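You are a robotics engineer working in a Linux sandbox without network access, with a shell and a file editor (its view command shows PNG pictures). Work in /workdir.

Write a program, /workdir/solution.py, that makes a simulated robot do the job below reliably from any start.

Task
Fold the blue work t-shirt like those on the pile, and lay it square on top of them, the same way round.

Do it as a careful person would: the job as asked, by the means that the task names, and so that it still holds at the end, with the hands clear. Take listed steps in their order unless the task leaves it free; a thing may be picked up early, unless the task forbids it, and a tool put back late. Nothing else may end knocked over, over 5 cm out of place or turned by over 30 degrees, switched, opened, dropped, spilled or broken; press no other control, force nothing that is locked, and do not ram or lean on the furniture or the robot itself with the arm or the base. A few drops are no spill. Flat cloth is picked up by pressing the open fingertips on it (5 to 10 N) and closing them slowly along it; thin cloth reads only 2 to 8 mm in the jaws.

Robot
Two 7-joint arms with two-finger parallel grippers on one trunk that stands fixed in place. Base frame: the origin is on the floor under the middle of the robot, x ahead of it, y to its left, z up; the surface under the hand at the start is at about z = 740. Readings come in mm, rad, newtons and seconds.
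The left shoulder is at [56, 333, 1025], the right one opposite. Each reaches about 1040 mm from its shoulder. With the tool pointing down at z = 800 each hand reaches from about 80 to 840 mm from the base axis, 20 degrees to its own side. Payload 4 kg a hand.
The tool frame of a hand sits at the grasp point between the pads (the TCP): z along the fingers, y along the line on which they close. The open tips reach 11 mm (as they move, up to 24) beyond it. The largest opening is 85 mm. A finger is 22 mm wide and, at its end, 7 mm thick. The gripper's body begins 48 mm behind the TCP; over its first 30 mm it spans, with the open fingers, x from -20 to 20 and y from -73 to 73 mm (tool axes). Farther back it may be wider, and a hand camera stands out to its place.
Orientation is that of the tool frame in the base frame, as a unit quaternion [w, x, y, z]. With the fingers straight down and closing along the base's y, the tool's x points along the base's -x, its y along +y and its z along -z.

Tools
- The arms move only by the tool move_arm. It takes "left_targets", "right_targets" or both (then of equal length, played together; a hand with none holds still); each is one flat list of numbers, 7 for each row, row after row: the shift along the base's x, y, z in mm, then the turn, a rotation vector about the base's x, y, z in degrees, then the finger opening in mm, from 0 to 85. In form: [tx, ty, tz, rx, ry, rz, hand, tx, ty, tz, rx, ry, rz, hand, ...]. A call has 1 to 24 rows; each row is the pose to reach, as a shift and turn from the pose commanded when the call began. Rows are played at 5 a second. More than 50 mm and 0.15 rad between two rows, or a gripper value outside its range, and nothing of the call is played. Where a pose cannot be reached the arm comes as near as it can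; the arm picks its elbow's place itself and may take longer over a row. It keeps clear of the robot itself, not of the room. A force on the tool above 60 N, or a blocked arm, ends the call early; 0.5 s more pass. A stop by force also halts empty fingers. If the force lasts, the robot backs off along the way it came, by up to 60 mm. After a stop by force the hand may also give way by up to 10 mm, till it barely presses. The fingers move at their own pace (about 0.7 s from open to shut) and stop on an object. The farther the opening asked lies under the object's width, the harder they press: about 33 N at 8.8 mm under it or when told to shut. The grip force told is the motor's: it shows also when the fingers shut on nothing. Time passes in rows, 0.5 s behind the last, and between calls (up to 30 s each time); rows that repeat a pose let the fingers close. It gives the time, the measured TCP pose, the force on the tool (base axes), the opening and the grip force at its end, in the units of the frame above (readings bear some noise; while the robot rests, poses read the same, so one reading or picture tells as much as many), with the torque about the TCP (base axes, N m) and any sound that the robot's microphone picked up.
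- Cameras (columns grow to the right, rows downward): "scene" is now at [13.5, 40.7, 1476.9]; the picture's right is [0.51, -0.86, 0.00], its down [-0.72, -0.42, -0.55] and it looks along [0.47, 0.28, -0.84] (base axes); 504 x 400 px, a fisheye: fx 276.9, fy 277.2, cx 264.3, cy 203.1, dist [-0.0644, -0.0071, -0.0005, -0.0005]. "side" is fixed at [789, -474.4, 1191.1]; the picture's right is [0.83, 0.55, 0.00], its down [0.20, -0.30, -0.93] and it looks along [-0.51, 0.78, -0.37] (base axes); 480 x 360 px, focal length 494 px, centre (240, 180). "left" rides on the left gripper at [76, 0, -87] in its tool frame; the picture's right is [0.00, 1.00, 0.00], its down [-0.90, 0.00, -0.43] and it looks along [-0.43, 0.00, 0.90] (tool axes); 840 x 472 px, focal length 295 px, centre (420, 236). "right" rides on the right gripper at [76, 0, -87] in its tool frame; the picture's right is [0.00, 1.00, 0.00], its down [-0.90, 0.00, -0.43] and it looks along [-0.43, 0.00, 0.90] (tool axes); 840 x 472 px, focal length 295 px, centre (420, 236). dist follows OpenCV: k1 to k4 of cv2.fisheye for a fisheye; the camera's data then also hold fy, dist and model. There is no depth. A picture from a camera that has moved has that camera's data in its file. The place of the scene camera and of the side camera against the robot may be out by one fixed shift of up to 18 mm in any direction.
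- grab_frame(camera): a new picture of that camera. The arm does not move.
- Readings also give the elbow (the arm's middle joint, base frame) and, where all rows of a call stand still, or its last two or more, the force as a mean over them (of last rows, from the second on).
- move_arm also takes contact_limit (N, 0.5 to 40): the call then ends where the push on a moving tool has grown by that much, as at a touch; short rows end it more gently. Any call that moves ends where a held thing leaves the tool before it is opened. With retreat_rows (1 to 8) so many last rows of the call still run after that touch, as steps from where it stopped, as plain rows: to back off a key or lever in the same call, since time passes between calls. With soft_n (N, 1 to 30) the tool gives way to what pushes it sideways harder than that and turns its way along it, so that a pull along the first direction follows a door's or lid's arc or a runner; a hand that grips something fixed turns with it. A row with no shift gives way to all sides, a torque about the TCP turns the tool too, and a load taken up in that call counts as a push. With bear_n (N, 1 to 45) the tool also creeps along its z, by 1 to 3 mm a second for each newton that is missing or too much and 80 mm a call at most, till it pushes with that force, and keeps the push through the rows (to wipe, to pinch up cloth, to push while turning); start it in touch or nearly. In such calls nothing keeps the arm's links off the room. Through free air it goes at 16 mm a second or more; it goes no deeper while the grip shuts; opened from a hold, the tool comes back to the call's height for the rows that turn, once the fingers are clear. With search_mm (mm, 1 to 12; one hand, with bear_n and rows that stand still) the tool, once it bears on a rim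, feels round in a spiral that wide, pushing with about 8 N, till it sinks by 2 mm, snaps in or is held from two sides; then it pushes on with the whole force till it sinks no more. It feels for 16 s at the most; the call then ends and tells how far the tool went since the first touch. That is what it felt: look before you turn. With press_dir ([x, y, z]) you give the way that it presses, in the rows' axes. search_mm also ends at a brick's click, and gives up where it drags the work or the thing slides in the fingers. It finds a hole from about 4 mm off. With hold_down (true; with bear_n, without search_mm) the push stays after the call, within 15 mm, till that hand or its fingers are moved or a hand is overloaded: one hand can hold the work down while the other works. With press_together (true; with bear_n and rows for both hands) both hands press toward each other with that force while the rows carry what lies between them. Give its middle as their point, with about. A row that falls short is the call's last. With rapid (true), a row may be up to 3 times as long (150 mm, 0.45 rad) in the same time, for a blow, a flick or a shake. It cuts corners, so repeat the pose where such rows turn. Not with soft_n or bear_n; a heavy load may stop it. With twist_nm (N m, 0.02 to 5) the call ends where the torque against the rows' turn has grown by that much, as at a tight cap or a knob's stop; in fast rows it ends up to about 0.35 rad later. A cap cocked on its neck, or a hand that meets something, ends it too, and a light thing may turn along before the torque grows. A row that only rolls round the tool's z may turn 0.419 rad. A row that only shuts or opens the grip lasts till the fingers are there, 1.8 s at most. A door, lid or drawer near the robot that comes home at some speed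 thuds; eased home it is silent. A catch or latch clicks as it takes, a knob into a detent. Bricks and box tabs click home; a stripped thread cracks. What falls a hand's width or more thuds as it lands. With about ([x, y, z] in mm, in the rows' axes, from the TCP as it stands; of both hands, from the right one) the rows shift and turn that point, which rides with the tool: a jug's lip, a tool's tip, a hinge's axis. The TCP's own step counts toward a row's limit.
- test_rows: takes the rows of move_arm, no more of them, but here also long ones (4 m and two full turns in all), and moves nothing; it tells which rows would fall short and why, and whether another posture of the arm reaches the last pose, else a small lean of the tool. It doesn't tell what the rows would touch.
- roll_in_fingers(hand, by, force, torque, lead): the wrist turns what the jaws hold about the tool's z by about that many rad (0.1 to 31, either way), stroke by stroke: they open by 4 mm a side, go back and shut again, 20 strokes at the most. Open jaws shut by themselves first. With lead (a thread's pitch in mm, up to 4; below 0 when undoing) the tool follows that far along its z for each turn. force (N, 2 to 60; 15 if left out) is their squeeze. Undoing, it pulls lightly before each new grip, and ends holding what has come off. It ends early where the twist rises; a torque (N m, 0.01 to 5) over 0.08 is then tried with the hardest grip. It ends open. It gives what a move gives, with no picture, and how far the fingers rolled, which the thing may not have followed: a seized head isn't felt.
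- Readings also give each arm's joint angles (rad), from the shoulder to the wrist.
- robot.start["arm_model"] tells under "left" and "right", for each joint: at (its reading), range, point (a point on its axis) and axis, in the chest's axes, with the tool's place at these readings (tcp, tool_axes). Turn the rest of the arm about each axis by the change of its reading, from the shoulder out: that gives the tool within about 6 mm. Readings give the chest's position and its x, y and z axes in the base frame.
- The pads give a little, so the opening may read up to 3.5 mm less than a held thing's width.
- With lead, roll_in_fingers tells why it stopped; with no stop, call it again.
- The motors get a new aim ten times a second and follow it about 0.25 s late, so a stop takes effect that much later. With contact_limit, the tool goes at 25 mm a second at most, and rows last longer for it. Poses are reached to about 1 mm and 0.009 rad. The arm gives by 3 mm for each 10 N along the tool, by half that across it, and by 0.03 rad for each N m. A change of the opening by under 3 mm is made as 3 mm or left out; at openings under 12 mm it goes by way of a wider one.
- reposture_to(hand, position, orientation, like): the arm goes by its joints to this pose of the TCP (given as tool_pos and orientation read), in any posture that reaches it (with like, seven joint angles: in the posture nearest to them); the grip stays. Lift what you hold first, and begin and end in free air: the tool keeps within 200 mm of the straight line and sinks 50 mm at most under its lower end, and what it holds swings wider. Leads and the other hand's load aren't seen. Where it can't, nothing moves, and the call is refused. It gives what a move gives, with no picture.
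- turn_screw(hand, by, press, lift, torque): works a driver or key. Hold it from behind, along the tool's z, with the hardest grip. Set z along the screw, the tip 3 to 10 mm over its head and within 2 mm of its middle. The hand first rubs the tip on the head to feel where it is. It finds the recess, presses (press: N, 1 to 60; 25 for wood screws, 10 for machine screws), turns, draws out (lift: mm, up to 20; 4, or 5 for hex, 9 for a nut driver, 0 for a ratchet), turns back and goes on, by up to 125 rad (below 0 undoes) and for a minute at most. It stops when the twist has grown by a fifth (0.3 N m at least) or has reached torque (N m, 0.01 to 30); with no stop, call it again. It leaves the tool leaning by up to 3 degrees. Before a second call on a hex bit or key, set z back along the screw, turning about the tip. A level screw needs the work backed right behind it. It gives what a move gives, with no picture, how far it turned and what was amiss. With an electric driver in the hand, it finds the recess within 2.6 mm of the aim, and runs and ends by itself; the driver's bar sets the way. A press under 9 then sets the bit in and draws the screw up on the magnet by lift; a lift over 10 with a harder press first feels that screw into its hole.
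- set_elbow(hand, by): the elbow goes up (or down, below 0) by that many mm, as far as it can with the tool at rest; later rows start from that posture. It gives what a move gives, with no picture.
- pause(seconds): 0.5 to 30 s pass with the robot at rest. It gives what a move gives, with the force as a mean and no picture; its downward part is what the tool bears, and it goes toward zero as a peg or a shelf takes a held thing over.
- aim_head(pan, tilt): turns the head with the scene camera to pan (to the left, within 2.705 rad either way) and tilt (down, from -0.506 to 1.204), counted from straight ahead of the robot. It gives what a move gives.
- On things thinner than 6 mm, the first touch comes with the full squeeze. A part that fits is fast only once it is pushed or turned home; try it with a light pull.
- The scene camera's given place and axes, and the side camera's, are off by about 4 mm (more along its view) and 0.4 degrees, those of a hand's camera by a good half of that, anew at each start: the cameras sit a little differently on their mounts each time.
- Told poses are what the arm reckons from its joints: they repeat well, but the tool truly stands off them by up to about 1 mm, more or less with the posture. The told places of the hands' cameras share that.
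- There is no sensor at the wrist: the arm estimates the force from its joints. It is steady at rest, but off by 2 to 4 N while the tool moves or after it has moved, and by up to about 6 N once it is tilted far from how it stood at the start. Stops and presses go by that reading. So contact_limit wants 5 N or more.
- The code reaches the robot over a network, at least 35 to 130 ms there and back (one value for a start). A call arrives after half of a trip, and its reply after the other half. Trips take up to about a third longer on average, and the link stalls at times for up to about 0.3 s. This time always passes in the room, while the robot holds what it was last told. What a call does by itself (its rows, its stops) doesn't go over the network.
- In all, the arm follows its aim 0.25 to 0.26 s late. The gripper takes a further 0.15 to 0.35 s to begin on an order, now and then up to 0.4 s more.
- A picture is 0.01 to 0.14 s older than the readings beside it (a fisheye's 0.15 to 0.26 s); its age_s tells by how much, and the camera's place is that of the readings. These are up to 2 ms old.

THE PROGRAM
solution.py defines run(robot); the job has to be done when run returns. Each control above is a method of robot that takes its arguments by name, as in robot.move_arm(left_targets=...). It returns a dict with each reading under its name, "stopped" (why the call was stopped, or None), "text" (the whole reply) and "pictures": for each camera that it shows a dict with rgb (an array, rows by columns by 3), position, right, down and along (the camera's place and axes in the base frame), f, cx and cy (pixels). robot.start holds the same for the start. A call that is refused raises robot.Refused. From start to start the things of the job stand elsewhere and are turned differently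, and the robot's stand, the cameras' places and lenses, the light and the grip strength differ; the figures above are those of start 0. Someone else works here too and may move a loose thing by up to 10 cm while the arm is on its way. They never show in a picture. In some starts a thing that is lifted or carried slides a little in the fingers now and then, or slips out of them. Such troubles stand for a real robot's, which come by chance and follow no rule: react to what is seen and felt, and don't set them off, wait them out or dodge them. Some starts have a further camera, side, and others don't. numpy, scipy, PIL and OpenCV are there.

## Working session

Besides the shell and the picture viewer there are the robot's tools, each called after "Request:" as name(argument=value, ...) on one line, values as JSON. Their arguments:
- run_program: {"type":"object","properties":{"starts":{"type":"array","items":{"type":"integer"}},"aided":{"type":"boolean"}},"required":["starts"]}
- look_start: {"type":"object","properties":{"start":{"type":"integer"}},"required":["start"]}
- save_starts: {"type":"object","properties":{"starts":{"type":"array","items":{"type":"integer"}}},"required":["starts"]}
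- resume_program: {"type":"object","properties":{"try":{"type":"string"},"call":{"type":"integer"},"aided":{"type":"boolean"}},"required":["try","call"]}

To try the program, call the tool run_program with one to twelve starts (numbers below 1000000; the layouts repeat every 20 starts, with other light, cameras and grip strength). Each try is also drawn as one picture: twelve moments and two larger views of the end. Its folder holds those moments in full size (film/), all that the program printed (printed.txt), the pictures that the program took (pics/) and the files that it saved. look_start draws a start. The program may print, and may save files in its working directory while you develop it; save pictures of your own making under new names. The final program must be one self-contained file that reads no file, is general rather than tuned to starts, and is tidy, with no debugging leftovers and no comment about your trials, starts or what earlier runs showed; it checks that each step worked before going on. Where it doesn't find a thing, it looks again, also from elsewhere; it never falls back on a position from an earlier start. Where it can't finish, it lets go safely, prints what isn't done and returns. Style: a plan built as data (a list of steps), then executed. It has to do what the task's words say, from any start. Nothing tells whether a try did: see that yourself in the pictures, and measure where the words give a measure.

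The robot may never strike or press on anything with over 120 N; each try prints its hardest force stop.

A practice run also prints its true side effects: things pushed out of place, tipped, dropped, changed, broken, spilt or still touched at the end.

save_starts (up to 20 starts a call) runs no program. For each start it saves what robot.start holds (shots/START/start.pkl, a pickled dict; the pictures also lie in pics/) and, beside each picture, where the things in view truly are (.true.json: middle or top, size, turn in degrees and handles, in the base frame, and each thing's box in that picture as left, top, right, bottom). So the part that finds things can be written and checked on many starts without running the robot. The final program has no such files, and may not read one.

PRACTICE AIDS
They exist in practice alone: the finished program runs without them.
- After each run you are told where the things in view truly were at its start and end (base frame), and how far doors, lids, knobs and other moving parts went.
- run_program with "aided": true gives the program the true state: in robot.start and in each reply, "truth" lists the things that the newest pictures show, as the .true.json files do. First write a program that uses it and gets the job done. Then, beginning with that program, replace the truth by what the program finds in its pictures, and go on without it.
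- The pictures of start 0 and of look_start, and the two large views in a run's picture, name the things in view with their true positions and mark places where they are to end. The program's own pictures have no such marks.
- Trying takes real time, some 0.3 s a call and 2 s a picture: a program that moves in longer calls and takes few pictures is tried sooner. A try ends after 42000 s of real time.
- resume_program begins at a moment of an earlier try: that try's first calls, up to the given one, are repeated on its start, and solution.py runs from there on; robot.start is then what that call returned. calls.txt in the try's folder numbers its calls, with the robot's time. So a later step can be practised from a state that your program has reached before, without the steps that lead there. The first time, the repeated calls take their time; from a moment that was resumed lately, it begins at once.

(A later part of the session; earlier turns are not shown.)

Request:
run_program(starts=[21,22,25,27,28,29,31,35,36,37,38,39], aided=true)

```text
start 21: the program ran to its end; ended at 19 s after 9 calls; force stops 0; side effects: none; picture: runs/017_start21/film.png
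truly, at the start (base frame, mm): blue work t-shirt middle [607.0, -283.0, 777.0], its own corners (two of the hem, then the upper outer ends) [[515.0, -336.0, 742.0], [596.0, -250.0, 742.0], [500.0, -183.0, 741.0], [567.0, -345.0, 741.0]], the middle of its top edge [699.0, -166.0, 742.0], 14% lying open; folded blue t-shirt middle [481.0, -752.0, 769.0], turned -89.0 degrees; folded blue t-shirt middle [498.0, -747.0, 749.0], turned -91.0 degrees; pot brush middle [734.0, 105.0, 802.0], turned -90.0 degrees; brush pot middle [636.0, 95.0, 765.0], turned -90.0 degrees; red towel middle [483.0, 197.0, 767.0], its own corners [[453.0, 218.0, 745.0], [409.0, 95.0, 745.0], [559.0, 153.0, 768.0], [577.0, 314.0, 741.0]], 25% lying open; pot strainer middle [620.0, 191.0, 760.0], turned -90.0 degrees; brush block middle [734.0, 105.0, 753.0], turned -90.0 degrees; steel tray middle [447.0, 187.0, 752.0], turned -90.0 degrees; dust lid middle [708.0, 187.0, 750.0], turned -90.0 degrees; planet gear middle [452.0, -956.0, 762.0], turned -90.0 degrees
truly, at the end (base frame, mm): blue work t-shirt middle [607.0, -283.0, 777.0], its own corners (two of the hem, then the upper outer ends) [[515.0, -336.0, 742.0], [596.0, -250.0, 742.0], [500.0, -183.0, 741.0], [567.0, -345.0, 741.0]], the middle of its top edge [699.0, -166.0, 742.0], 14% lying open

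start 22: the program ran to its end; ended at 22 s after 9 calls; force stops 0; side effects: none; picture: runs/017_start22/film.png
truly, at the start (base frame, mm): blue work t-shirt middle [539.0, -83.0, 777.0], its own corners (two of the hem, then the upper outer ends) [[453.0, -147.0, 742.0], [525.0, -53.0, 742.0], [421.0, 4.0, 741.0], [506.0, -150.0, 741.0]], the middle of its top edge [617.0, 43.0, 742.0], 14% lying open; brush pot middle [586.0, 345.0, 765.0], turned -90.0 degrees; pot brush middle [684.0, 355.0, 802.0], turned -90.0 degrees; folded blue t-shirt middle [431.0, -502.0, 769.0], turned -89.0 degrees; red towel middle [432.0, 447.0, 767.0], its own corners [[403.0, 468.0, 745.0], [359.0, 345.0, 745.0], [509.0, 403.0, 768.0], [527.0, 565.0, 741.0]], 25% lying open; folded blue t-shirt middle [448.0, -497.0, 749.0], turned -91.0 degrees; steel tray middle [397.0, 437.0, 752.0], turned -90.0 degrees
truly, at the end (base frame, mm): blue work t-shirt middle [539.0, -83.0, 777.0], its own corners (two of the hem, then the upper outer ends) [[453.0, -147.0, 742.0], [525.0, -53.0, 742.0], [421.0, 4.0, 741.0], [506.0, -150.0, 741.0]], the middle of its top edge [617.0, 43.0, 742.0], 14% lying open; red towel middle [432.0, 447.0, 767.0], its own corners [[403.0, 468.0, 745.0], [359.0, 345.0, 745.0], [509.0, 403.0, 768.0], [527.0, 565.0, 741.0]], 25% lying open; pot funnel middle [570.0, 523.0, 762.0], turned -90.0 degrees; steel tray middle [397.0, 437.0, 752.0], turned -90.0 degrees; pot strainer middle [570.0, 441.0, 760.0], turned -90.0 degrees

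start 25: the program ran to its end; ended at 23 s after 9 calls; force stops 0; side effects: none; picture: runs/017_start25/film.png
truly, at the start (base frame, mm): blue work t-shirt middle [483.0, 57.0, 777.0], its own corners (two of the hem, then the upper outer ends) [[392.0, 1.0, 742.0], [472.0, 88.0, 742.0], [374.0, 154.0, 741.0], [444.0, -7.0, 741.0]], the middle of its top edge [572.0, 175.0, 742.0], 14% lying open; folded blue t-shirt middle [381.0, -452.0, 769.0], turned -89.0 degrees; folded blue t-shirt middle [398.0, -447.0, 749.0], turned -91.0 degrees
truly, at the end (base frame, mm): blue work t-shirt middle [483.0, 57.0, 777.0], its own corners (two of the hem, then the upper outer ends) [[392.0, 1.0, 742.0], [472.0, 88.0, 742.0], [374.0, 154.0, 741.0], [444.0, -7.0, 741.0]], the middle of its top edge [572.0, 175.0, 742.0], 14% lying open; red towel middle [382.0, 497.0, 767.0], its own corners [[353.0, 518.0, 745.0], [309.0, 395.0, 745.0], [459.0, 453.0, 768.0], [477.0, 615.0, 741.0]], 25% lying open; pot funnel middle [520.0, 573.0, 762.0], turned -90.0 degrees; steel tray middle [347.0, 487.0, 752.0], turned -90.0 degrees; pot strainer middle [520.0, 491.0, 760.0], turned -90.0 degrees; pot brush middle [634.0, 405.0, 802.0], turned -90.0 degrees; dust lid middle [608.0, 487.0, 750.0], turned -90.0 degrees; brush pot middle [536.0, 395.0, 765.0], turned -90.0 degrees

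start 27: the program ran to its end; ended at 18 s after 9 calls; force stops 0; side effects: none; picture: runs/017_start27/film.png
truly, at the start (base frame, mm): blue work t-shirt middle [539.0, -268.0, 777.0], its own corners (two of the hem, then the upper outer ends) [[459.0, -338.0, 742.0], [523.0, -239.0, 742.0], [416.0, -190.0, 741.0], [512.0, -337.0, 741.0]], the middle of its top edge [608.0, -137.0, 742.0], 14% lying open; red towel middle [432.0, 247.0, 767.0], its own corners [[403.0, 268.0, 745.0], [359.0, 145.0, 745.0], [509.0, 203.0, 768.0], [527.0, 365.0, 741.0]], 25% lying open; steel tray middle [397.0, 237.0, 752.0], turned -90.0 degrees; brush pot middle [586.0, 145.0, 765.0], turned -90.0 degrees; folded blue t-shirt middle [431.0, -702.0, 769.0], turned -89.0 degrees; folded blue t-shirt middle [448.0, -697.0, 749.0], turned -91.0 degrees; pot strainer middle [570.0, 241.0, 760.0], turned -90.0 degrees; pot brush middle [684.0, 155.0, 802.0], turned -90.0 degrees; brush block middle [684.0, 155.0, 753.0], turned -90.0 degrees; pot funnel middle [570.0, 323.0, 762.0], turned -90.0 degrees; dust lid middle [658.0, 237.0, 750.0], turned -90.0 degrees
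truly, at the end (base frame, mm): blue work t-shirt middle [539.0, -268.0, 777.0], its own corners (two of the hem, then the upper outer ends) [[459.0, -338.0, 742.0], [523.0, -239.0, 742.0], [416.0, -190.0, 741.0], [512.0, -337.0, 741.0]], the middle of its top edge [608.0, -137.0, 742.0], 14% lying open

start 28: the program ran to its end; ended at 27 s after 9 calls; force stops 0; side effects: none; picture: runs/017_start28/film.png
truly, at the start (base frame, mm): blue work t-shirt middle [603.0, 128.0, 777.0], its own corners (two of the hem, then the upper outer ends) [[511.0, 75.0, 742.0], [593.0, 160.0, 742.0], [498.0, 229.0, 741.0], [563.0, 66.0, 741.0]], the middle of its top edge [697.0, 243.0, 742.0], 14% lying open; brush pot middle [636.0, 495.0, 765.0], turned -90.0 degrees; pot brush middle [734.0, 505.0, 802.0], turned -90.0 degrees; red towel middle [482.0, 597.0, 767.0], its own corners [[453.0, 618.0, 745.0], [409.0, 495.0, 745.0], [559.0, 553.0, 768.0], [577.0, 715.0, 741.0]], 25% lying open; pot strainer middle [620.0, 591.0, 760.0], turned -90.0 degrees; folded blue t-shirt middle [481.0, -352.0, 769.0], turned -89.0 degrees; brush block middle [734.0, 505.0, 753.0], turned -90.0 degrees; steel tray middle [447.0, 587.0, 752.0], turned -90.0 degrees; folded blue t-shirt middle [498.0, -347.0, 749.0], turned -91.0 degrees; dust lid middle [708.0, 587.0, 750.0], turned -90.0 degrees; pot funnel middle [620.0, 673.0, 762.0], turned -90.0 degrees; brush pot leaflet middle [890.0, 522.0, 873.0], turned -90.0 degrees
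truly, at the end (base frame, mm): blue work t-shirt middle [603.0, 128.0, 777.0], its own corners (two of the hem, then the upper outer ends) [[511.0, 75.0, 742.0], [593.0, 160.0, 742.0], [498.0, 229.0, 741.0], [563.0, 66.0, 741.0]], the middle of its top edge [697.0, 243.0, 742.0], 14% lying open; red towel middle [482.0, 597.0, 767.0], its own corners [[453.0, 618.0, 745.0], [409.0, 495.0, 745.0], [559.0, 553.0, 768.0], [577.0, 715.0, 741.0]], 25% lying open; steel tray middle [447.0, 587.0, 752.0], turned -90.0 degrees; pot funnel middle [620.0, 673.0, 762.0], turned -90.0 degrees; pot strainer middle [620.0, 591.0, 760.0], turned -90.0 degrees

start 29: the program ran to its end; ended at 22 s after 9 calls; force stops 0; side effects: none; picture: runs/017_start29/film.png
truly, at the start (base frame, mm): blue work t-shirt middle [423.0, 28.0, 777.0], its own corners (two of the hem, then the upper outer ends) [[323.0, -9.0, 742.0], [418.0, 61.0, 742.0], [335.0, 145.0, 741.0], [373.0, -27.0, 741.0]], the middle of its top edge [534.0, 127.0, 742.0], 14% lying open; folded blue t-shirt middle [381.0, -452.0, 769.0], turned -89.0 degrees; folded blue t-shirt middle [398.0, -447.0, 749.0], turned -91.0 degrees; pot brush middle [634.0, 405.0, 802.0], turned -90.0 degrees; brush pot middle [536.0, 395.0, 765.0], turned -90.0 degrees
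truly, at the end (base frame, mm): blue work t-shirt middle [423.0, 28.0, 777.0], its own corners (two of the hem, then the upper outer ends) [[323.0, -9.0, 742.0], [418.0, 61.0, 742.0], [335.0, 145.0, 741.0], [373.0, -27.0, 741.0]], the middle of its top edge [534.0, 127.0, 742.0], 14% lying open; red towel middle [382.0, 497.0, 767.0], its own corners [[353.0, 518.0, 745.0], [309.0, 395.0, 745.0], [459.0, 453.0, 768.0], [477.0, 615.0, 741.0]], 25% lying open; pot funnel middle [520.0, 573.0, 762.0], turned -90.0 degrees; steel tray middle [347.0, 487.0, 752.0], turned -90.0 degrees; pot strainer middle [520.0, 491.0, 760.0], turned -90.0 degrees; pot brush middle [634.0, 405.0, 802.0], turned -90.0 degrees; dust lid middle [608.0, 487.0, 750.0], turned -90.0 degrees; brush pot middle [536.0, 395.0, 765.0], turned -90.0 degrees

start 31: the program ran to its end; ended at 24 s after 9 calls; force stops 0; side effects: none; picture: runs/017_start31/film.png
truly, at the start (base frame, mm): blue work t-shirt middle [570.0, 46.0, 777.0], its own corners (two of the hem, then the upper outer ends) [[464.0, 48.0, 742.0], [578.0, 79.0, 742.0], [531.0, 187.0, 741.0], [503.0, 13.0, 741.0]], the middle of its top edge [709.0, 98.0, 742.0], 14% lying open; folded blue t-shirt middle [481.0, -352.0, 769.0], turned -89.0 degrees; folded blue t-shirt middle [498.0, -347.0, 749.0], turned -91.0 degrees; brush pot middle [636.0, 495.0, 765.0], turned -90.0 degrees; red towel middle [483.0, 597.0, 767.0], its own corners [[453.0, 618.0, 745.0], [409.0, 495.0, 745.0], [559.0, 553.0, 768.0], [577.0, 714.0, 741.0]], 25% lying open; steel tray middle [447.0, 587.0, 752.0], turned -90.0 degrees; pot strainer middle [620.0, 591.0, 760.0], turned -90.0 degrees; brush block middle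 [734.0, 505.0, 753.0], turned -90.0 degrees
truly, at the end (base frame, mm): blue work t-shirt middle [570.0, 46.0, 777.0], its own corners (two of the hem, then the upper outer ends) [[464.0, 48.0, 742.0], [578.0, 79.0, 742.0], [531.0, 187.0, 741.0], [503.0, 13.0, 741.0]], the middle of its top edge [709.0, 98.0, 742.0], 14% lying open; red towel middle [483.0, 597.0, 767.0], its own corners [[453.0, 618.0, 745.0], [409.0, 495.0, 745.0], [559.0, 553.0, 768.0], [577.0, 714.0, 741.0]], 25% lying open; steel tray middle [447.0, 587.0, 752.0], turned -90.0 degrees; pot funnel middle [620.0, 673.0, 762.0], turned -90.0 degrees; pot strainer middle [620.0, 591.0, 760.0], turned -90.0 degrees

start 35: the program ran to its end; ended at 20 s after 9 calls; force stops 0; side effects: none; picture: runs/017_start35/film.png
truly, at the start (base frame, mm): blue work t-shirt middle [612.0, -512.0, 777.0], its own corners (two of the hem, then the upper outer ends) [[508.0, -539.0, 742.0], [610.0, -478.0, 742.0], [536.0, -387.0, 741.0], [556.0, -561.0, 741.0]], the middle of its top edge [732.0, -425.0, 742.0], 14% lying open; red towel middle [533.0, 47.0, 767.0], its own corners [[503.0, 68.0, 745.0], [459.0, -55.0, 745.0], [609.0, 3.0, 768.0], [627.0, 165.0, 741.0]], 25% lying open; steel tray middle [497.0, 37.0, 752.0], turned -90.0 degrees; brush pot middle [686.0, -55.0, 765.0], turned -90.0 degrees; pot strainer middle [670.0, 41.0, 760.0], turned -90.0 degrees; pot brush middle [784.0, -45.0, 802.0], turned -90.0 degrees
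truly, at the end (base frame, mm): blue work t-shirt middle [612.0, -512.0, 777.0], its own corners (two of the hem, then the upper outer ends) [[508.0, -539.0, 742.0], [610.0, -478.0, 742.0], [536.0, -387.0, 741.0], [556.0, -561.0, 741.0]], the middle of its top edge [732.0, -425.0, 742.0], 14% lying open

start 36: the program ran to its end; ended at 22 s after 9 calls; force stops 0; side effects: none; picture: runs/017_start36/film.png
truly, at the start (base frame, mm): blue work t-shirt middle [532.0, 35.0, 777.0], its own corners (two of the hem, then the upper outer ends) [[439.0, -18.0, 742.0], [521.0, 67.0, 742.0], [426.0, 135.0, 741.0], [491.0, -28.0, 741.0]], the middle of its top edge [624.0, 151.0, 742.0], 14% lying open; folded blue t-shirt middle [381.0, -452.0, 769.0], turned -89.0 degrees; folded blue t-shirt middle [398.0, -447.0, 749.0], turned -91.0 degrees; brush pot middle [536.0, 395.0, 765.0], turned -90.0 degrees; pot brush middle [634.0, 405.0, 802.0], turned -90.0 degrees; brush block middle [634.0, 405.0, 753.0], turned -90.0 degrees; red towel middle [382.0, 497.0, 767.0], its own corners [[353.0, 518.0, 745.0], [309.0, 395.0, 745.0], [459.0, 453.0, 768.0], [477.0, 615.0, 741.0]], 25% lying open
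truly, at the end (base frame, mm): blue work t-shirt middle [532.0, 35.0, 777.0], its own corners (two of the hem, then the upper outer ends) [[439.0, -18.0, 742.0], [521.0, 67.0, 742.0], [426.0, 135.0, 741.0], [491.0, -28.0, 741.0]], the middle of its top edge [624.0, 151.0, 742.0], 14% lying open; red towel middle [382.0, 497.0, 767.0], its own corners [[353.0, 518.0, 745.0], [309.0, 395.0, 745.0], [459.0, 453.0, 768.0], [477.0, 615.0, 741.0]], 25% lying open; pot funnel middle [520.0, 573.0, 762.0], turned -90.0 degrees; steel tray middle [347.0, 487.0, 752.0], turned -90.0 degrees; pot strainer middle [520.0, 491.0, 760.0], turned -90.0 degrees; pot brush middle [634.0, 405.0, 802.0], turned -90.0 degrees; dust lid middle [608.0, 487.0, 750.0], turned -90.0 degrees; brush pot middle [536.0, 395.0, 765.0], turned -90.0 degrees

start 37: the program ran to its end; ended at 24 s after 9 calls; force stops 0; side effects: none; picture: runs/017_start37/film.png
truly, at the start (base frame, mm): blue work t-shirt middle [537.0, 92.0, 777.0], its own corners (two of the hem, then the upper outer ends) [[431.0, 79.0, 742.0], [541.0, 125.0, 742.0], [480.0, 226.0, 741.0], [475.0, 50.0, 741.0]], the middle of its top edge [668.0, 161.0, 742.0], 14% lying open; folded blue t-shirt middle [481.0, -352.0, 769.0], turned -89.0 degrees; folded blue t-shirt middle [498.0, -347.0, 749.0], turned -91.0 degrees; brush pot middle [636.0, 495.0, 765.0], turned -90.0 degrees; pot brush middle [734.0, 505.0, 802.0], turned -90.0 degrees; red towel middle [482.0, 597.0, 767.0], its own corners [[453.0, 618.0, 745.0], [409.0, 495.0, 745.0], [559.0, 553.0, 768.0], [577.0, 715.0, 741.0]], 25% lying open; steel tray middle [447.0, 587.0, 752.0], turned -90.0 degrees
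truly, at the end (base frame, mm): blue work t-shirt middle [537.0, 92.0, 777.0], its own corners (two of the hem, then the upper outer ends) [[431.0, 79.0, 742.0], [541.0, 125.0, 742.0], [480.0, 226.0, 741.0], [475.0, 50.0, 741.0]], the middle of its top edge [668.0, 161.0, 742.0], 14% lying open; red towel middle [482.0, 597.0, 767.0], its own corners [[453.0, 618.0, 745.0], [409.0, 495.0, 745.0], [559.0, 553.0, 768.0], [577.0, 715.0, 741.0]], 25% lying open; steel tray middle [447.0, 587.0, 752.0], turned -90.0 degrees; pot funnel middle [620.0, 673.0, 762.0], turned -90.0 degrees; pot strainer middle [620.0, 591.0, 760.0], turned -90.0 degrees

start 38: the program ran to its end; ended at 19 s after 9 calls; force stops 0; side effects: none; picture: runs/017_start38/film.png
truly, at the start (base frame, mm): blue work t-shirt middle [492.0, -369.0, 777.0], its own corners (two of the hem, then the upper outer ends) [[400.0, -423.0, 742.0], [481.0, -337.0, 742.0], [385.0, -269.0, 741.0], [452.0, -432.0, 741.0]], the middle of its top edge [584.0, -253.0, 742.0], 14% lying open; red towel middle [382.0, 197.0, 767.0], its own corners [[353.0, 218.0, 745.0], [309.0, 95.0, 745.0], [459.0, 153.0, 768.0], [477.0, 315.0, 741.0]], 25% lying open; brush pot middle [536.0, 95.0, 765.0], turned -90.0 degrees; steel tray middle [347.0, 187.0, 752.0], turned -90.0 degrees; pot brush middle [634.0, 105.0, 802.0], turned -90.0 degrees; pot strainer middle [520.0, 191.0, 760.0], turned -90.0 degrees; brush block middle [634.0, 105.0, 753.0], turned -90.0 degrees; folded blue t-shirt middle [381.0, -752.0, 769.0], turned -89.0 degrees; pot funnel middle [520.0, 273.0, 762.0], turned -90.0 degrees; dust lid middle [608.0, 187.0, 750.0], turned -90.0 degrees; folded blue t-shirt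 middle [398.0, -747.0, 749.0], turned -91.0 degrees
truly, at the end (base frame, mm): blue work t-shirt middle [492.0, -369.0, 777.0], its own corners (two of the hem, then the upper outer ends) [[400.0, -423.0, 742.0], [481.0, -337.0, 742.0], [385.0, -269.0, 741.0], [452.0, -432.0, 741.0]], the middle of its top edge [584.0, -253.0, 742.0], 14% lying open

start 39: the program ran to its end; ended at 19 s after 9 calls; force stops 0; side effects: none; picture: runs/017_start39/film.png
truly, at the start (base frame, mm): blue work t-shirt middle [469.0, -403.0, 777.0], its own corners (two of the hem, then the upper outer ends) [[364.0, -421.0, 742.0], [470.0, -369.0, 742.0], [404.0, -272.0, 741.0], [410.0, -448.0, 741.0]], the middle of its top edge [596.0, -325.0, 742.0], 14% lying open; folded blue t-shirt middle [381.0, -802.0, 769.0], turned -89.0 degrees; folded blue t-shirt middle [398.0, -797.0, 749.0], turned -91.0 degrees; red towel middle [382.0, 147.0, 767.0], its own corners [[353.0, 168.0, 745.0], [309.0, 45.0, 745.0], [459.0, 103.0, 768.0], [477.0, 265.0, 741.0]], 25% lying open; steel tray middle [347.0, 137.0, 752.0], turned -90.0 degrees; brush pot middle [536.0, 45.0, 765.0], turned -90.0 degrees; pot brush middle [634.0, 55.0, 802.0], turned -90.0 degrees; pot strainer middle [520.0, 141.0, 760.0], turned -90.0 degrees; pot funnel middle [520.0, 223.0, 762.0], turned -90.0 degrees; brush block middle [634.0, 55.0, 753.0], turned -90.0 degrees
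truly, at the end (base frame, mm): blue work t-shirt middle [469.0, -403.0, 777.0], its own corners (two of the hem, then the upper outer ends) [[364.0, -421.0, 742.0], [470.0, -369.0, 742.0], [404.0, -272.0, 741.0], [410.0, -448.0, 741.0]], the middle of its top edge [596.0, -325.0, 742.0], 14% lying open
```

```bash
cd /workdir; ls; ls src dev runs | head -150; cat src/a_base.py
```

```text
dev
pics
runs
shots
solution.py
src
start0
v
dev:
dry.py
e1.py
e10.py
e11.py
e2.py
e3.py
e4.py
e5.py
e6.py
e7.py
e8.py
e9.py
geo.py
lg.sh
lib0.py
lib1.py
lib2.py
lib3.py
mk.sh
mont.py
o1.py
seq.py
stages.py
views.py

runs:
002_start0
003_start0
003_start12
003_start17
003_start3
004_start0
004_start11
004_start12
004_start13
004_start17
004_start3
004_start4
004_start8
005_start0
005_start11
005_start12
005_start13
005_start17
005_start8
006_start0
006_start11
006_start12
006_start13
006_start17
006_start8
007_start0
007_start10
007_start11
007_start12
007_start13
007_start17
007_start2
007_start3
007_start4
007_start5
007_start8
007_start9
008_start12
009_start4
010_start4
011_start4
012_start4
013_start10
013_start15
013_start6
014_start0
014_start10
014_start12
014_start13
014_start4
014_start6
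015_start4
016_start0
016_start1
016_start10
016_start11
016_start2
016_start3
016_start4
016_start5
016_start6
016_start7
016_start8
016_start9
017_start21
017_start22
017_start25
017_start27
017_start28
017_start29
017_start31
017_start35
017_start36
017_start37
017_start38
017_start39

src:
a_base.py
dev_tail.py
t_survey.py
"""Fold the crumpled t-shirt like those on the pile and lay it on top of them.

The shirt is opened by its sleeves, laid out face down by its hem, folded in at
the sides and in half, turned on the table, and carried by its fold to the pile,
where it comes down face up.

Places are those of the fingertips in the base frame, in mm. Angles are in degrees.
"""
from collections import Counter, namedtuple

import cv2
import numpy as np
from scipy import ndimage
from scipy.spatial.transform import Rotation

HANDS = ("left", "right")
SIDE = {"left": 1, "right": -1}

# The robot.
SHOULDER = {"left": np.array([60.0, 330, 1025]), "right": np.array([60.0, -330, 1025])}
UPPER_ARM, FOREARM, HAND = 421.0, 314.0, 332.0
TIP = 22.0                  # from the TCP to the ends of nearly shut fingers
NEAREST_X = 230.0           # a low hand comes no closer to the trunk than this
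EASY_POSTURE = [0, 0.4, 0, 1.4, 0, 1.3, 0]
TOOL_DOWN = Rotation.from_quat([1, 0, 0, 0])
NOMINAL_TABLE = 740.0


class Trouble(Exception):
    """A step did not work. If back_to names an earlier step, the work goes on from there."""

    def __init__(self, why, back_to=None):
        super().__init__(why)
        self.back_to = back_to


class Slipped(Trouble):
    """The cloth left a hand that was to hold it."""


# ------------------------------------------------------------------ geometry

def unit(vector):
    return np.asarray(vector, float) / np.linalg.norm(vector)


def heading(vector):
    return np.degrees(np.arctan2(vector[1], vector[0]))


def toward(angle):
    return np.array([np.cos(np.radians(angle)), np.sin(np.radians(angle))])


def wrapped(angle):
    return (angle + 180) % 360 - 180


def lifted(place, z):
    return np.array([place[0], place[1], z], float)


class Frame:
    """A place and a heading on the table: u runs along the heading, v to its left."""

    def __init__(self, origin, angle):
        self.origin, self.angle = np.array(origin[:2], float), angle
        self.u, self.v = toward(angle), toward(angle + 90)

    def at(self, u, v=0.0):
        return self.origin + np.multiply.outer(u, self.u) + np.multiply.outer(v, self.v)

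    def local(self, points):
        return (np.asarray(points)[..., :2] - self.origin) @ np.c_[self.u, self.v]


def bearing(hand, place):
    return heading(np.asarray(place)[:2] - SHOULDER[hand][:2])


def distance(hand, place):
    return np.linalg.norm(np.asarray(place)[:2] - SHOULDER[hand][:2])


def needed_lean(hand, tip):
    """The least lean of the tool, away from the shoulder, that lets the arm reach the tip."""
    lean = np.radians(np.arange(-40, 100, 0.25))
    out = distance(hand, tip) - HAND * np.sin(lean)
    up = tip[2] - SHOULDER[hand][2] + HAND * np.cos(lean)
    span = np.hypot(out, up)
    opening = np.arccos(np.clip((span ** 2 + FOREARM ** 2 - UPPER_ARM ** 2) / (2 * span * FOREARM), -1, 1))
    wrist_bend = np.arctan2(up, out) - opening - lean + np.pi / 2
    cost = (0.05 * np.abs(np.degrees(lean)) + np.maximum(span - 700, 0) + np.maximum(300 - span, 0)
            + 300 * np.maximum(np.abs(wrist_bend) - 1.8, 0))
    return np.degrees(lean[np.argmin(cost)])


def leaning(direction, lean):
    """The turn that swings a hanging tool's tip toward a heading."""
    return Rotation.from_rotvec(np.radians(lean) * lifted(toward(direction - 90), 0))


def natural_pose(hand, tip, yaw):
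    """Fingers down, the camera toward yaw, leaning only as far as the reach asks."""
    return leaning(bearing(hand, tip), needed_lean(hand, tip)) * pitched(yaw, 0)


def pitched(yaw, pitch):
    return Rotation.from_euler("ZY", [yaw, -pitch], degrees=True) * TOOL_DOWN


def level_pose(hand, tip, yaw, freedom):
    """A pose with both fingertips at one height that reaches the tip, and its yaw."""
    yaws, pitches = np.meshgrid(yaw + np.arange(-freedom, freedom + 1, 3.0), np.arange(-60, 61, 1.0))
    a, p = np.radians(yaws), np.radians(pitches)
    axis = np.stack([np.sin(p) * np.cos(a), np.sin(p) * np.sin(a), -np.cos(p)], -1)
    span = np.linalg.norm(tip - HAND * axis - SHOULDER[hand], axis=-1)
    cost = (np.abs(pitches) + np.maximum(np.abs(pitches) - 25, 0) + 0.4 * np.abs(yaws - yaw)
            + 10 * np.maximum(span - 712, 0) + 10 * np.maximum(280 - span, 0))
    best = np.argmin(cost)
    return pitched(yaws.flat[best], pitches.flat[best]), yaws.flat[best]


# -------------------------------------------------------------------- motion

# A waypoint; what is left out stays. Without a pose the tool takes its natural one.
Way = namedtuple("Way", "tip yaw opening pose", defaults=(None,) * 4)


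class Arms:
    """Moves the fingertips through waypoints and keeps track of what they hold."""

    def __init__(self, robot):
        self.robot, self.reading = robot, robot.start
        self.at = {}
        self.holding = set()
        for hand in HANDS:
            tip, pose = self.measured(hand)
            self.at[hand] = Way(tip, heading(pose.apply([1, 0, 0])), min(85.0, self.width(hand)), pose)

    def measured(self, hand):
        w, x, y, z = self.reading[hand + "_orientation"]
        pose = Rotation.from_quat([x, y, z, w])
        return np.array(self.reading[hand + "_tool_pos"], float) + pose.apply([0, 0, TIP]), pose

    def width(self, hand):
        return self.reading[hand + "_grip_width"]

    def tip(self, hand):
        return self.at[hand].tip

    def shifted(self, hand, shift, opening=None):
        return Way(self.tip(hand) + shift, None, opening, self.at[hand].pose)

    def _take_measured(self, hand):
        tip, pose = self.measured(hand)
        self.at[hand] = self.at[hand]._replace(tip=tip, pose=pose)

    @staticmethod
    def _leg(hand, start, way):
        """The way from one waypoint to the next, as a function of the share that is done."""
        tip, yaw, opening = (old if new is None else new for old, new in zip(start[:3], way[:3]))
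        first = (start.pose * natural_pose(hand, start.tip, start.yaw).inv()).as_rotvec()
        last = np.zeros(3) if way.pose is None else (way.pose * natural_pose(hand, tip, yaw).inv()).as_rotvec()

        def at(share):
            now = [old + share * (new - old) for old, new in zip(start[:3], (np.asarray(tip, float), yaw, opening))]
            extra = Rotation.from_rotvec((1 - share) * first + share * last)
            return Way(*now, extra * natural_pose(hand, now[0], now[1]))
        return at

    def _rows(self, ways, step):
        """Cuts the hands' ways into rows of equal number, none longer than step."""
        rows = {hand: [self.at[hand]] for hand in ways}
        shares = np.linspace(0, 1, 25)
        for i in range(max(map(len, ways.values()))):
            legs = {hand: self._leg(hand, rows[hand][-1], way[min(i, len(way) - 1)]) for hand, way in ways.items()}
            effort = np.full(len(shares) - 1, 1e-6)
            for leg in legs.values():
                points = [leg(share) for share in shares]
                poses = Rotation.concatenate([point.pose for point in points])
                tcps = np.array([point.tip for point in points]) - poses.apply([0, 0, TIP])
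                effort = np.max([effort, (poses[1:] * poses[:-1].inv()).magnitude() / 0.13,
                                 np.linalg.norm(np.diff(tcps, axis=0), axis=1) / step], axis=0)
            done = np.r_[0, np.cumsum(effort)]
            count = max(1, int(np.ceil(done[-1] - 1e-3)))
            for share in np.interp(np.arange(1, count + 1) / count * done[-1], done, shares):
                for hand, leg in legs.items():
                    rows[hand].append(leg(share))
        return {hand: way[1:] for hand, way in rows.items()}

    def _play(self, rows, **options):
        for hand, ways in rows.items():
            now = self.at[hand]
            origin = now.tip - now.pose.apply([0, 0, TIP])
            numbers = [np.r_[way.tip - way.pose.apply([0, 0, TIP]) - origin,
                             (way.pose * now.pose.inv()).as_rotvec(degrees=True),
                             np.clip(way.opening, 0, 85)] for way in ways]
            options[hand + "_targets"] = np.round(numbers, 3).ravel().tolist()
        self.reading = self.robot.move_arm(**options)
        stopped, missed = self.reading["stopped"], 0.0
        for hand, ways in rows.items():
            self.at[hand] = ways[-1]
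            off = np.linalg.norm(self.measured(hand)[0] - ways[-1].tip)
            if stopped or "bear_n" in options or off > 12:
                self._take_measured(hand)
            missed = max(missed, off)
        lost = {hand for hand in self.holding if self.width(hand) < 0.4}
        if lost:
            self.holding -= lost
            raise Slipped("the cloth slipped from the %s hand" % " and the ".join(sorted(lost)))
        if "contact_limit" not in options and (stopped or missed > 40):
            raise Trouble("an arm did not get through (%s)" % (stopped or "%.0f mm short" % missed))
        return bool(stopped)

    def move(self, ways, step=45.0, rest=0, **options):
        """Plays the hands' waypoints together. Tells whether a touch ended the move."""
        rows = self._rows({hand: way if isinstance(way, list) else [way] for hand, way in ways.items()}, step)
        rows = {hand: way + way[-1:] * rest for hand, way in rows.items()}
        return any(self._play({hand: way[i:i + 24] for hand, way in rows.items()}, **options)
                   for i in range(0, max(map(len, rows.values())), 24))

    def set_fingers(self, hands, opening, **options):
        if opening > 0:
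            self.holding -= set(hands)
        self._play({hand: [self.at[hand]._replace(opening=opening)] for hand in hands}, **options)

    def touch_down(self, hand, lowest):
        """Lowers the hand till it touches. Tells whether it did."""
        return self.move({hand: self.shifted(hand, [0, 0, lowest - self.tip(hand)[2]])}, step=10, contact_limit=5)

    def unwind(self, hand, way):
        """Brings an empty hand to a waypoint by its joints, into an easy posture."""
        pose = natural_pose(hand, way.tip, way.yaw) if way.pose is None else way.pose
        x, y, z, w = pose.as_quat().tolist()
        self.reading = self.robot.reposture_to(hand=hand, position=(way.tip - pose.apply([0, 0, TIP])).tolist(),
                                               orientation=[w, x, y, z], like=EASY_POSTURE)
        self.at[hand] = self.at[hand]._replace(yaw=way.yaw)
        self._take_measured(hand)

    def is_wound_up(self, hand):
        joints = self.reading[hand + "_joint angles"]
        return max(abs(joints[0]), abs(joints[2]), abs(joints[4])) > 2 or joints[1] < -0.6

    def picture(self, camera):
        return self.robot.grab_frame(camera=camera)["pictures"][camera]


def parked(hand):
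    return Way(lifted(SHOULDER[hand][:2] + 430 * toward(40 * SIDE[hand]), 1100), 0)


def looking(y, pitch):
    """The right hand high over the table, with its camera facing down."""
    pose = pitched(0, pitch)
    wrist = SHOULDER["right"] + [260, np.clip(y - SHOULDER["right"][1], -400, 400), 505]
    return Way(wrist + pose.apply([0, 0, HAND]), 0, 85, pose)
```

```bash
cd /workdir; cat src/dev_tail.py; cat src/t_survey.py; cat dev/geo.py; cat dev/dry.py
```

```text
# ======================= development only =======================
import time as _time, traceback as _tb
_LOG = open("log.txt", "w")
def print(*a):
    _LOG.write(" ".join(str(np.round(x, 1).tolist() if isinstance(x, (np.ndarray, float, np.floating)) else x) for x in a) + "\n"); _LOG.flush()
class _Spy:
    def __init__(s, robot):
        s._r, s.start, s.Refused, s._n, s._t = robot, robot.start, robot.Refused, 0, _time.time()
    def __getattr__(s, name):
        def call(**kw):
            import sys
            f, names = sys._getframe(1), []
            while f and len(names) < 2:
                if f.f_code.co_name not in ("_play", "move", "<genexpr>", "call", "picture"): names.append(f.f_code.co_name)
                f = f.f_back
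            r = getattr(s._r, name)(**kw); s._n += 1
            if name == "grab_frame":
                for t in r.get("truth", []) or []:
                    if "work" in t["name"] and r["pictures"][kw["camera"]]["along"][0] > 0:
                        print("     truth", {k: np.round(v).astype(int).tolist() for k, v in t.items() if k in ("centre", "size", "own_corners", "neck", "top_z", "yaw")})
                return r
            out = f"{s._n} [{names[1] if len(names) > 1 else ''}.{names[0]}] real {_time.time() - s._t:.0f} t {r['t']:.1f} " + ("TOUCH" if "changed by" in (r["stopped"] or "") else (r["stopped"] or "")[:80])
            for h in HANDS:
                if h + "_targets" in kw or kw.get("hand") == h:
                    w, x, y, z = r[h + "_orientation"]; R = Rotation.from_quat([x, y, z, w])
                    out += f" | {h[0]} {np.round(np.array(r[h + '_tool_pos']) + R.apply([0, 0, TIP])).astype(int).tolist()} lean {np.degrees(np.arccos(min(1, -R.apply([0, 0, 1])[2]))):.0f} F {r[h + '_wrist_force']} w {r[h + '_grip_width']} g {r[h + '_finger_force']}"
                    j = r[h + "_joint angles"]
                    if max(abs(j[0]), abs(j[2]), abs(j[4]), abs(j[6]) - 0.8) > 2 or j[1] < -0.5: out += f" J {np.round(j, 1).tolist()}"
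            extra = [l for l in r["text"].split("\n") if "short" in l or "sound" in l or "microphone" in l or "could not" in l]
            print(out, *(extra or ()))
            return r
        return call
_STARTS = {(437,323):0,(451,-90):1,(513,179):2,(500,211):3,(415,198,1083):4,(439,135):5,(454,-66,1117):6,(454,-74):7,(478,258):8,(490,235):9,(376,-14):10,(472,269):11,(415,198,1080):12,(481,253):13,(516,171):14,(542,-33):15,(442,127):16,(474,266):17,(453,-78):18,(454,-67,1094):19}
_run = run
def run(robot):
    p = robot.start["left_tool_pos"]
    k = _STARTS[min(_STARTS, key=lambda q: sum(abs(a - b) for a, b in zip(q, p)))]
    globals().update(VARIANTS.get(k, {}))
    print("layout", k, VARIANTS.get(k))
    try:
        _run(_Spy(robot))
    except Exception:
        print(_tb.format_exc())
VARIANTS = {}
def run(robot):
    arms = Arms(robot)
    y = (arms.tip("left")[1] + arms.tip("right")[1]) / 2
    arms.unwind("left", parked("left"))
    arms.unwind("right", looking(y, 10))
    arms.picture("right")
    arms.move({"right": looking(y, 28)})
    arms.picture("right")
    arms.move({"right": looking(y - 400, 28)})
    arms.picture("right")
    arms.move({"right": looking(y - 400, 10)})
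    arms.picture("right")
import json,cv2,numpy as np,pickle
def load(png):
    c=json.load(open(png[:-4]+'.json'))
    for k in ('position','right','down','along'): c[k]=np.array(c[k],float)
    c['rgb']=cv2.imread(png)[:,:,::-1].copy()
    return c
def project(c,P):
    d=np.asarray(P,float)-c['position']
    x,y,z=d@c['right'],d@c['down'],d@c['along']
    if c.get('model')=='fisheye':
        r=np.hypot(x,y)+1e-9;th=np.arctan2(r,z);k=c['dist']
        td=th*(1+k[0]*th**2+k[1]*th**4+k[2]*th**6+k[3]*th**8)
        return np.stack([c['cx']+c['f']*td*x/r,c['cy']+c['fy']*td*y/r],-1)
    z=np.maximum(z,1e-3)
    return np.stack([c['cx']+c['f']*x/z,c['cy']+c['f']*y/z],-1)
def ortho(c,x0,x1,y0,y1,z=742,res=1.0):
    xs=np.arange(x1,x0,-res);ys=np.arange(y1,y0,-res)
    X,Y=np.meshgrid(xs,ys,indexing='ij')
    uv=project(c,np.stack([X,Y,X*0+z],-1)).astype(np.float32)
    return cv2.remap(c['rgb'],uv[...,0],uv[...,1],cv2.INTER_CUBIC)
def grid(im,x0,x1,y0,y1,res=1.0,step=100):
    im=np.ascontiguousarray(im[:,:,::-1]);o=im.copy()
    for x in range(int(np.ceil(x0/step))*step,int(x1),step):
        r=int((x1-x)/res);cv2.line(o,(0,r),(im.shape[1],r),(255,255,255),1)
    for y in range(int(np.ceil(y0/step))*step,int(y1),step):
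        q=int((y1-y)/res);cv2.line(o,(q,0),(q,im.shape[0]),(255,255,255),1)
    im=cv2.addWeighted(im,0.75,o,0.25,0)
    for x in range(int(np.ceil(x0/step))*step,int(x1),step):
        cv2.putText(im,str(x),(2,int((x1-x)/res)-2),0,0.4,(0,255,255),1)
    for y in range(int(np.ceil(y0/step))*step,int(y1),step):
        cv2.putText(im,str(y),(int((y1-y)/res)+2,im.shape[0]-4),0,0.4,(0,255,255),1)
    return im
import sys,pickle,runpy,numpy as np,json,glob,os,cv2
from scipy.spatial.transform import Rotation as Rot
OFF = {0:(0,0),1:(0,-400),2:(-50,-150),3:(0,-100),4:(-100,-100),5:(-100,-100),6:(-50,-450),7:(-50,-350),8:(0,0),9:(-100,-100),10:(0,-300),11:(0,0),12:(0,-100),13:(0,0),14:(-100,-100),15:(50,-550),16:(-100,-100),17:(0,0),18:(-100,-400),19:(-100,-450)}
class Fake:
    class Refused(Exception): pass
    def __init__(s,k):
        s.start=pickle.load(open(f'/workdir/shots/{k}/start.pkl','rb'))
        s.start['truth']=json.load(open(f'/workdir/shots/{k}/pics/000_scene.true.json'))['things']
        s.st=dict(s.start); s.off=np.array(OFF[k],float); s.looks=0
    def move_arm(s,**kw):
        for h in('left','right'):
            if h+'_targets' in kw:
                r=np.array(kw[h+'_targets']).reshape(-1,7);assert len(r)<=24
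                a=np.vstack([np.zeros(7),r]);m=3 if kw.get('rapid') else 1
                assert np.linalg.norm(np.diff(a[:,:3],axis=0),axis=1).max()<=50*m,'step'
                R=Rot.from_rotvec(a[:,3:6],degrees=True);assert (R[1:]*R[:-1].inv()).magnitude().max()<=0.15*m,'turn'
                q=s.st[h+'_orientation'];q0=Rot.from_quat(list(q[1:])+[q[0]])
                wr=np.array(s.st[h+'_tool_pos'])+a[:,:3]-(R*q0).apply([0,0,310.])
                n=np.linalg.norm(wr-[60,330 if h=='left' else -330,1025],axis=1)
                if n.max()>728 or n.min()<250: print('  reach',h,round(n.min()),round(n.max()),'t',round(s.st['t']),np.round(np.array(s.st[h+'_tool_pos'])+r[-1,:3]))
                s.st[h+'_tool_pos']=list(np.array(s.st[h+'_tool_pos'])+r[-1,:3]);n=len(r)
                q=(R[-1]*q0).as_quat();s.st[h+'_orientation']=[q[3],*q[:3]]
        s.st['t']+=n*0.2+0.6
        return dict(s.st)
    def reposture_to(s,hand,position,orientation,like=None):
        s.st[hand+'_tool_pos']=position;s.st[hand+'_orientation']=orientation;return dict(s.st)
    def grab_frame(s,camera):
        if camera=='right': s.looks+=1
        o=s.off; im=np.full((1000,1000,3),(200,170,120),np.uint8)
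        w=235 if s.looks<5 else 140
        poly=np.array([[320,42],[340,122],[320,202],[400,122+w+25],[590,122+w+20],[600,122+w],[688,122+w],[688,122-w],[600,122-w],[590,122-w-20],[400,122-w-25]],float)
        cv2.fillPoly(im,[np.c_[500+122-poly[:,1],1000-poly[:,0]].astype(np.int32)],(50,80,150))
        pic=dict(rgb=im,position=[500+o[0],122+o[1],1745],right=[0,-1,0],down=[-1,0,0],along=[0,0,-1],f=1000,cx=500,cy=500)
        if s.looks>=2:
            s.st['truth']=[dict(name='work',centre=[500,0,0],own_corners=[[*(p+o),742] for p in np.array([[400,320],[400,-80],[680,-100],[680,350]])],neck=[*(o+[340,122]),742],lies_open=0)]
        return {**s.st,'pictures':{camera:pic}}
    def __getattr__(s,n): return lambda **k: dict(s.st)
os.makedirs('/tmp/dry',exist_ok=True);os.chdir('/tmp/dry')
for k in sys.argv[1:]:
    f=Fake(int(k));runpy.run_path('/workdir/solution.py')['run'](f);print(k,'ok',f.st['t']); os.system('grep -A12 Traceback log.txt')
```

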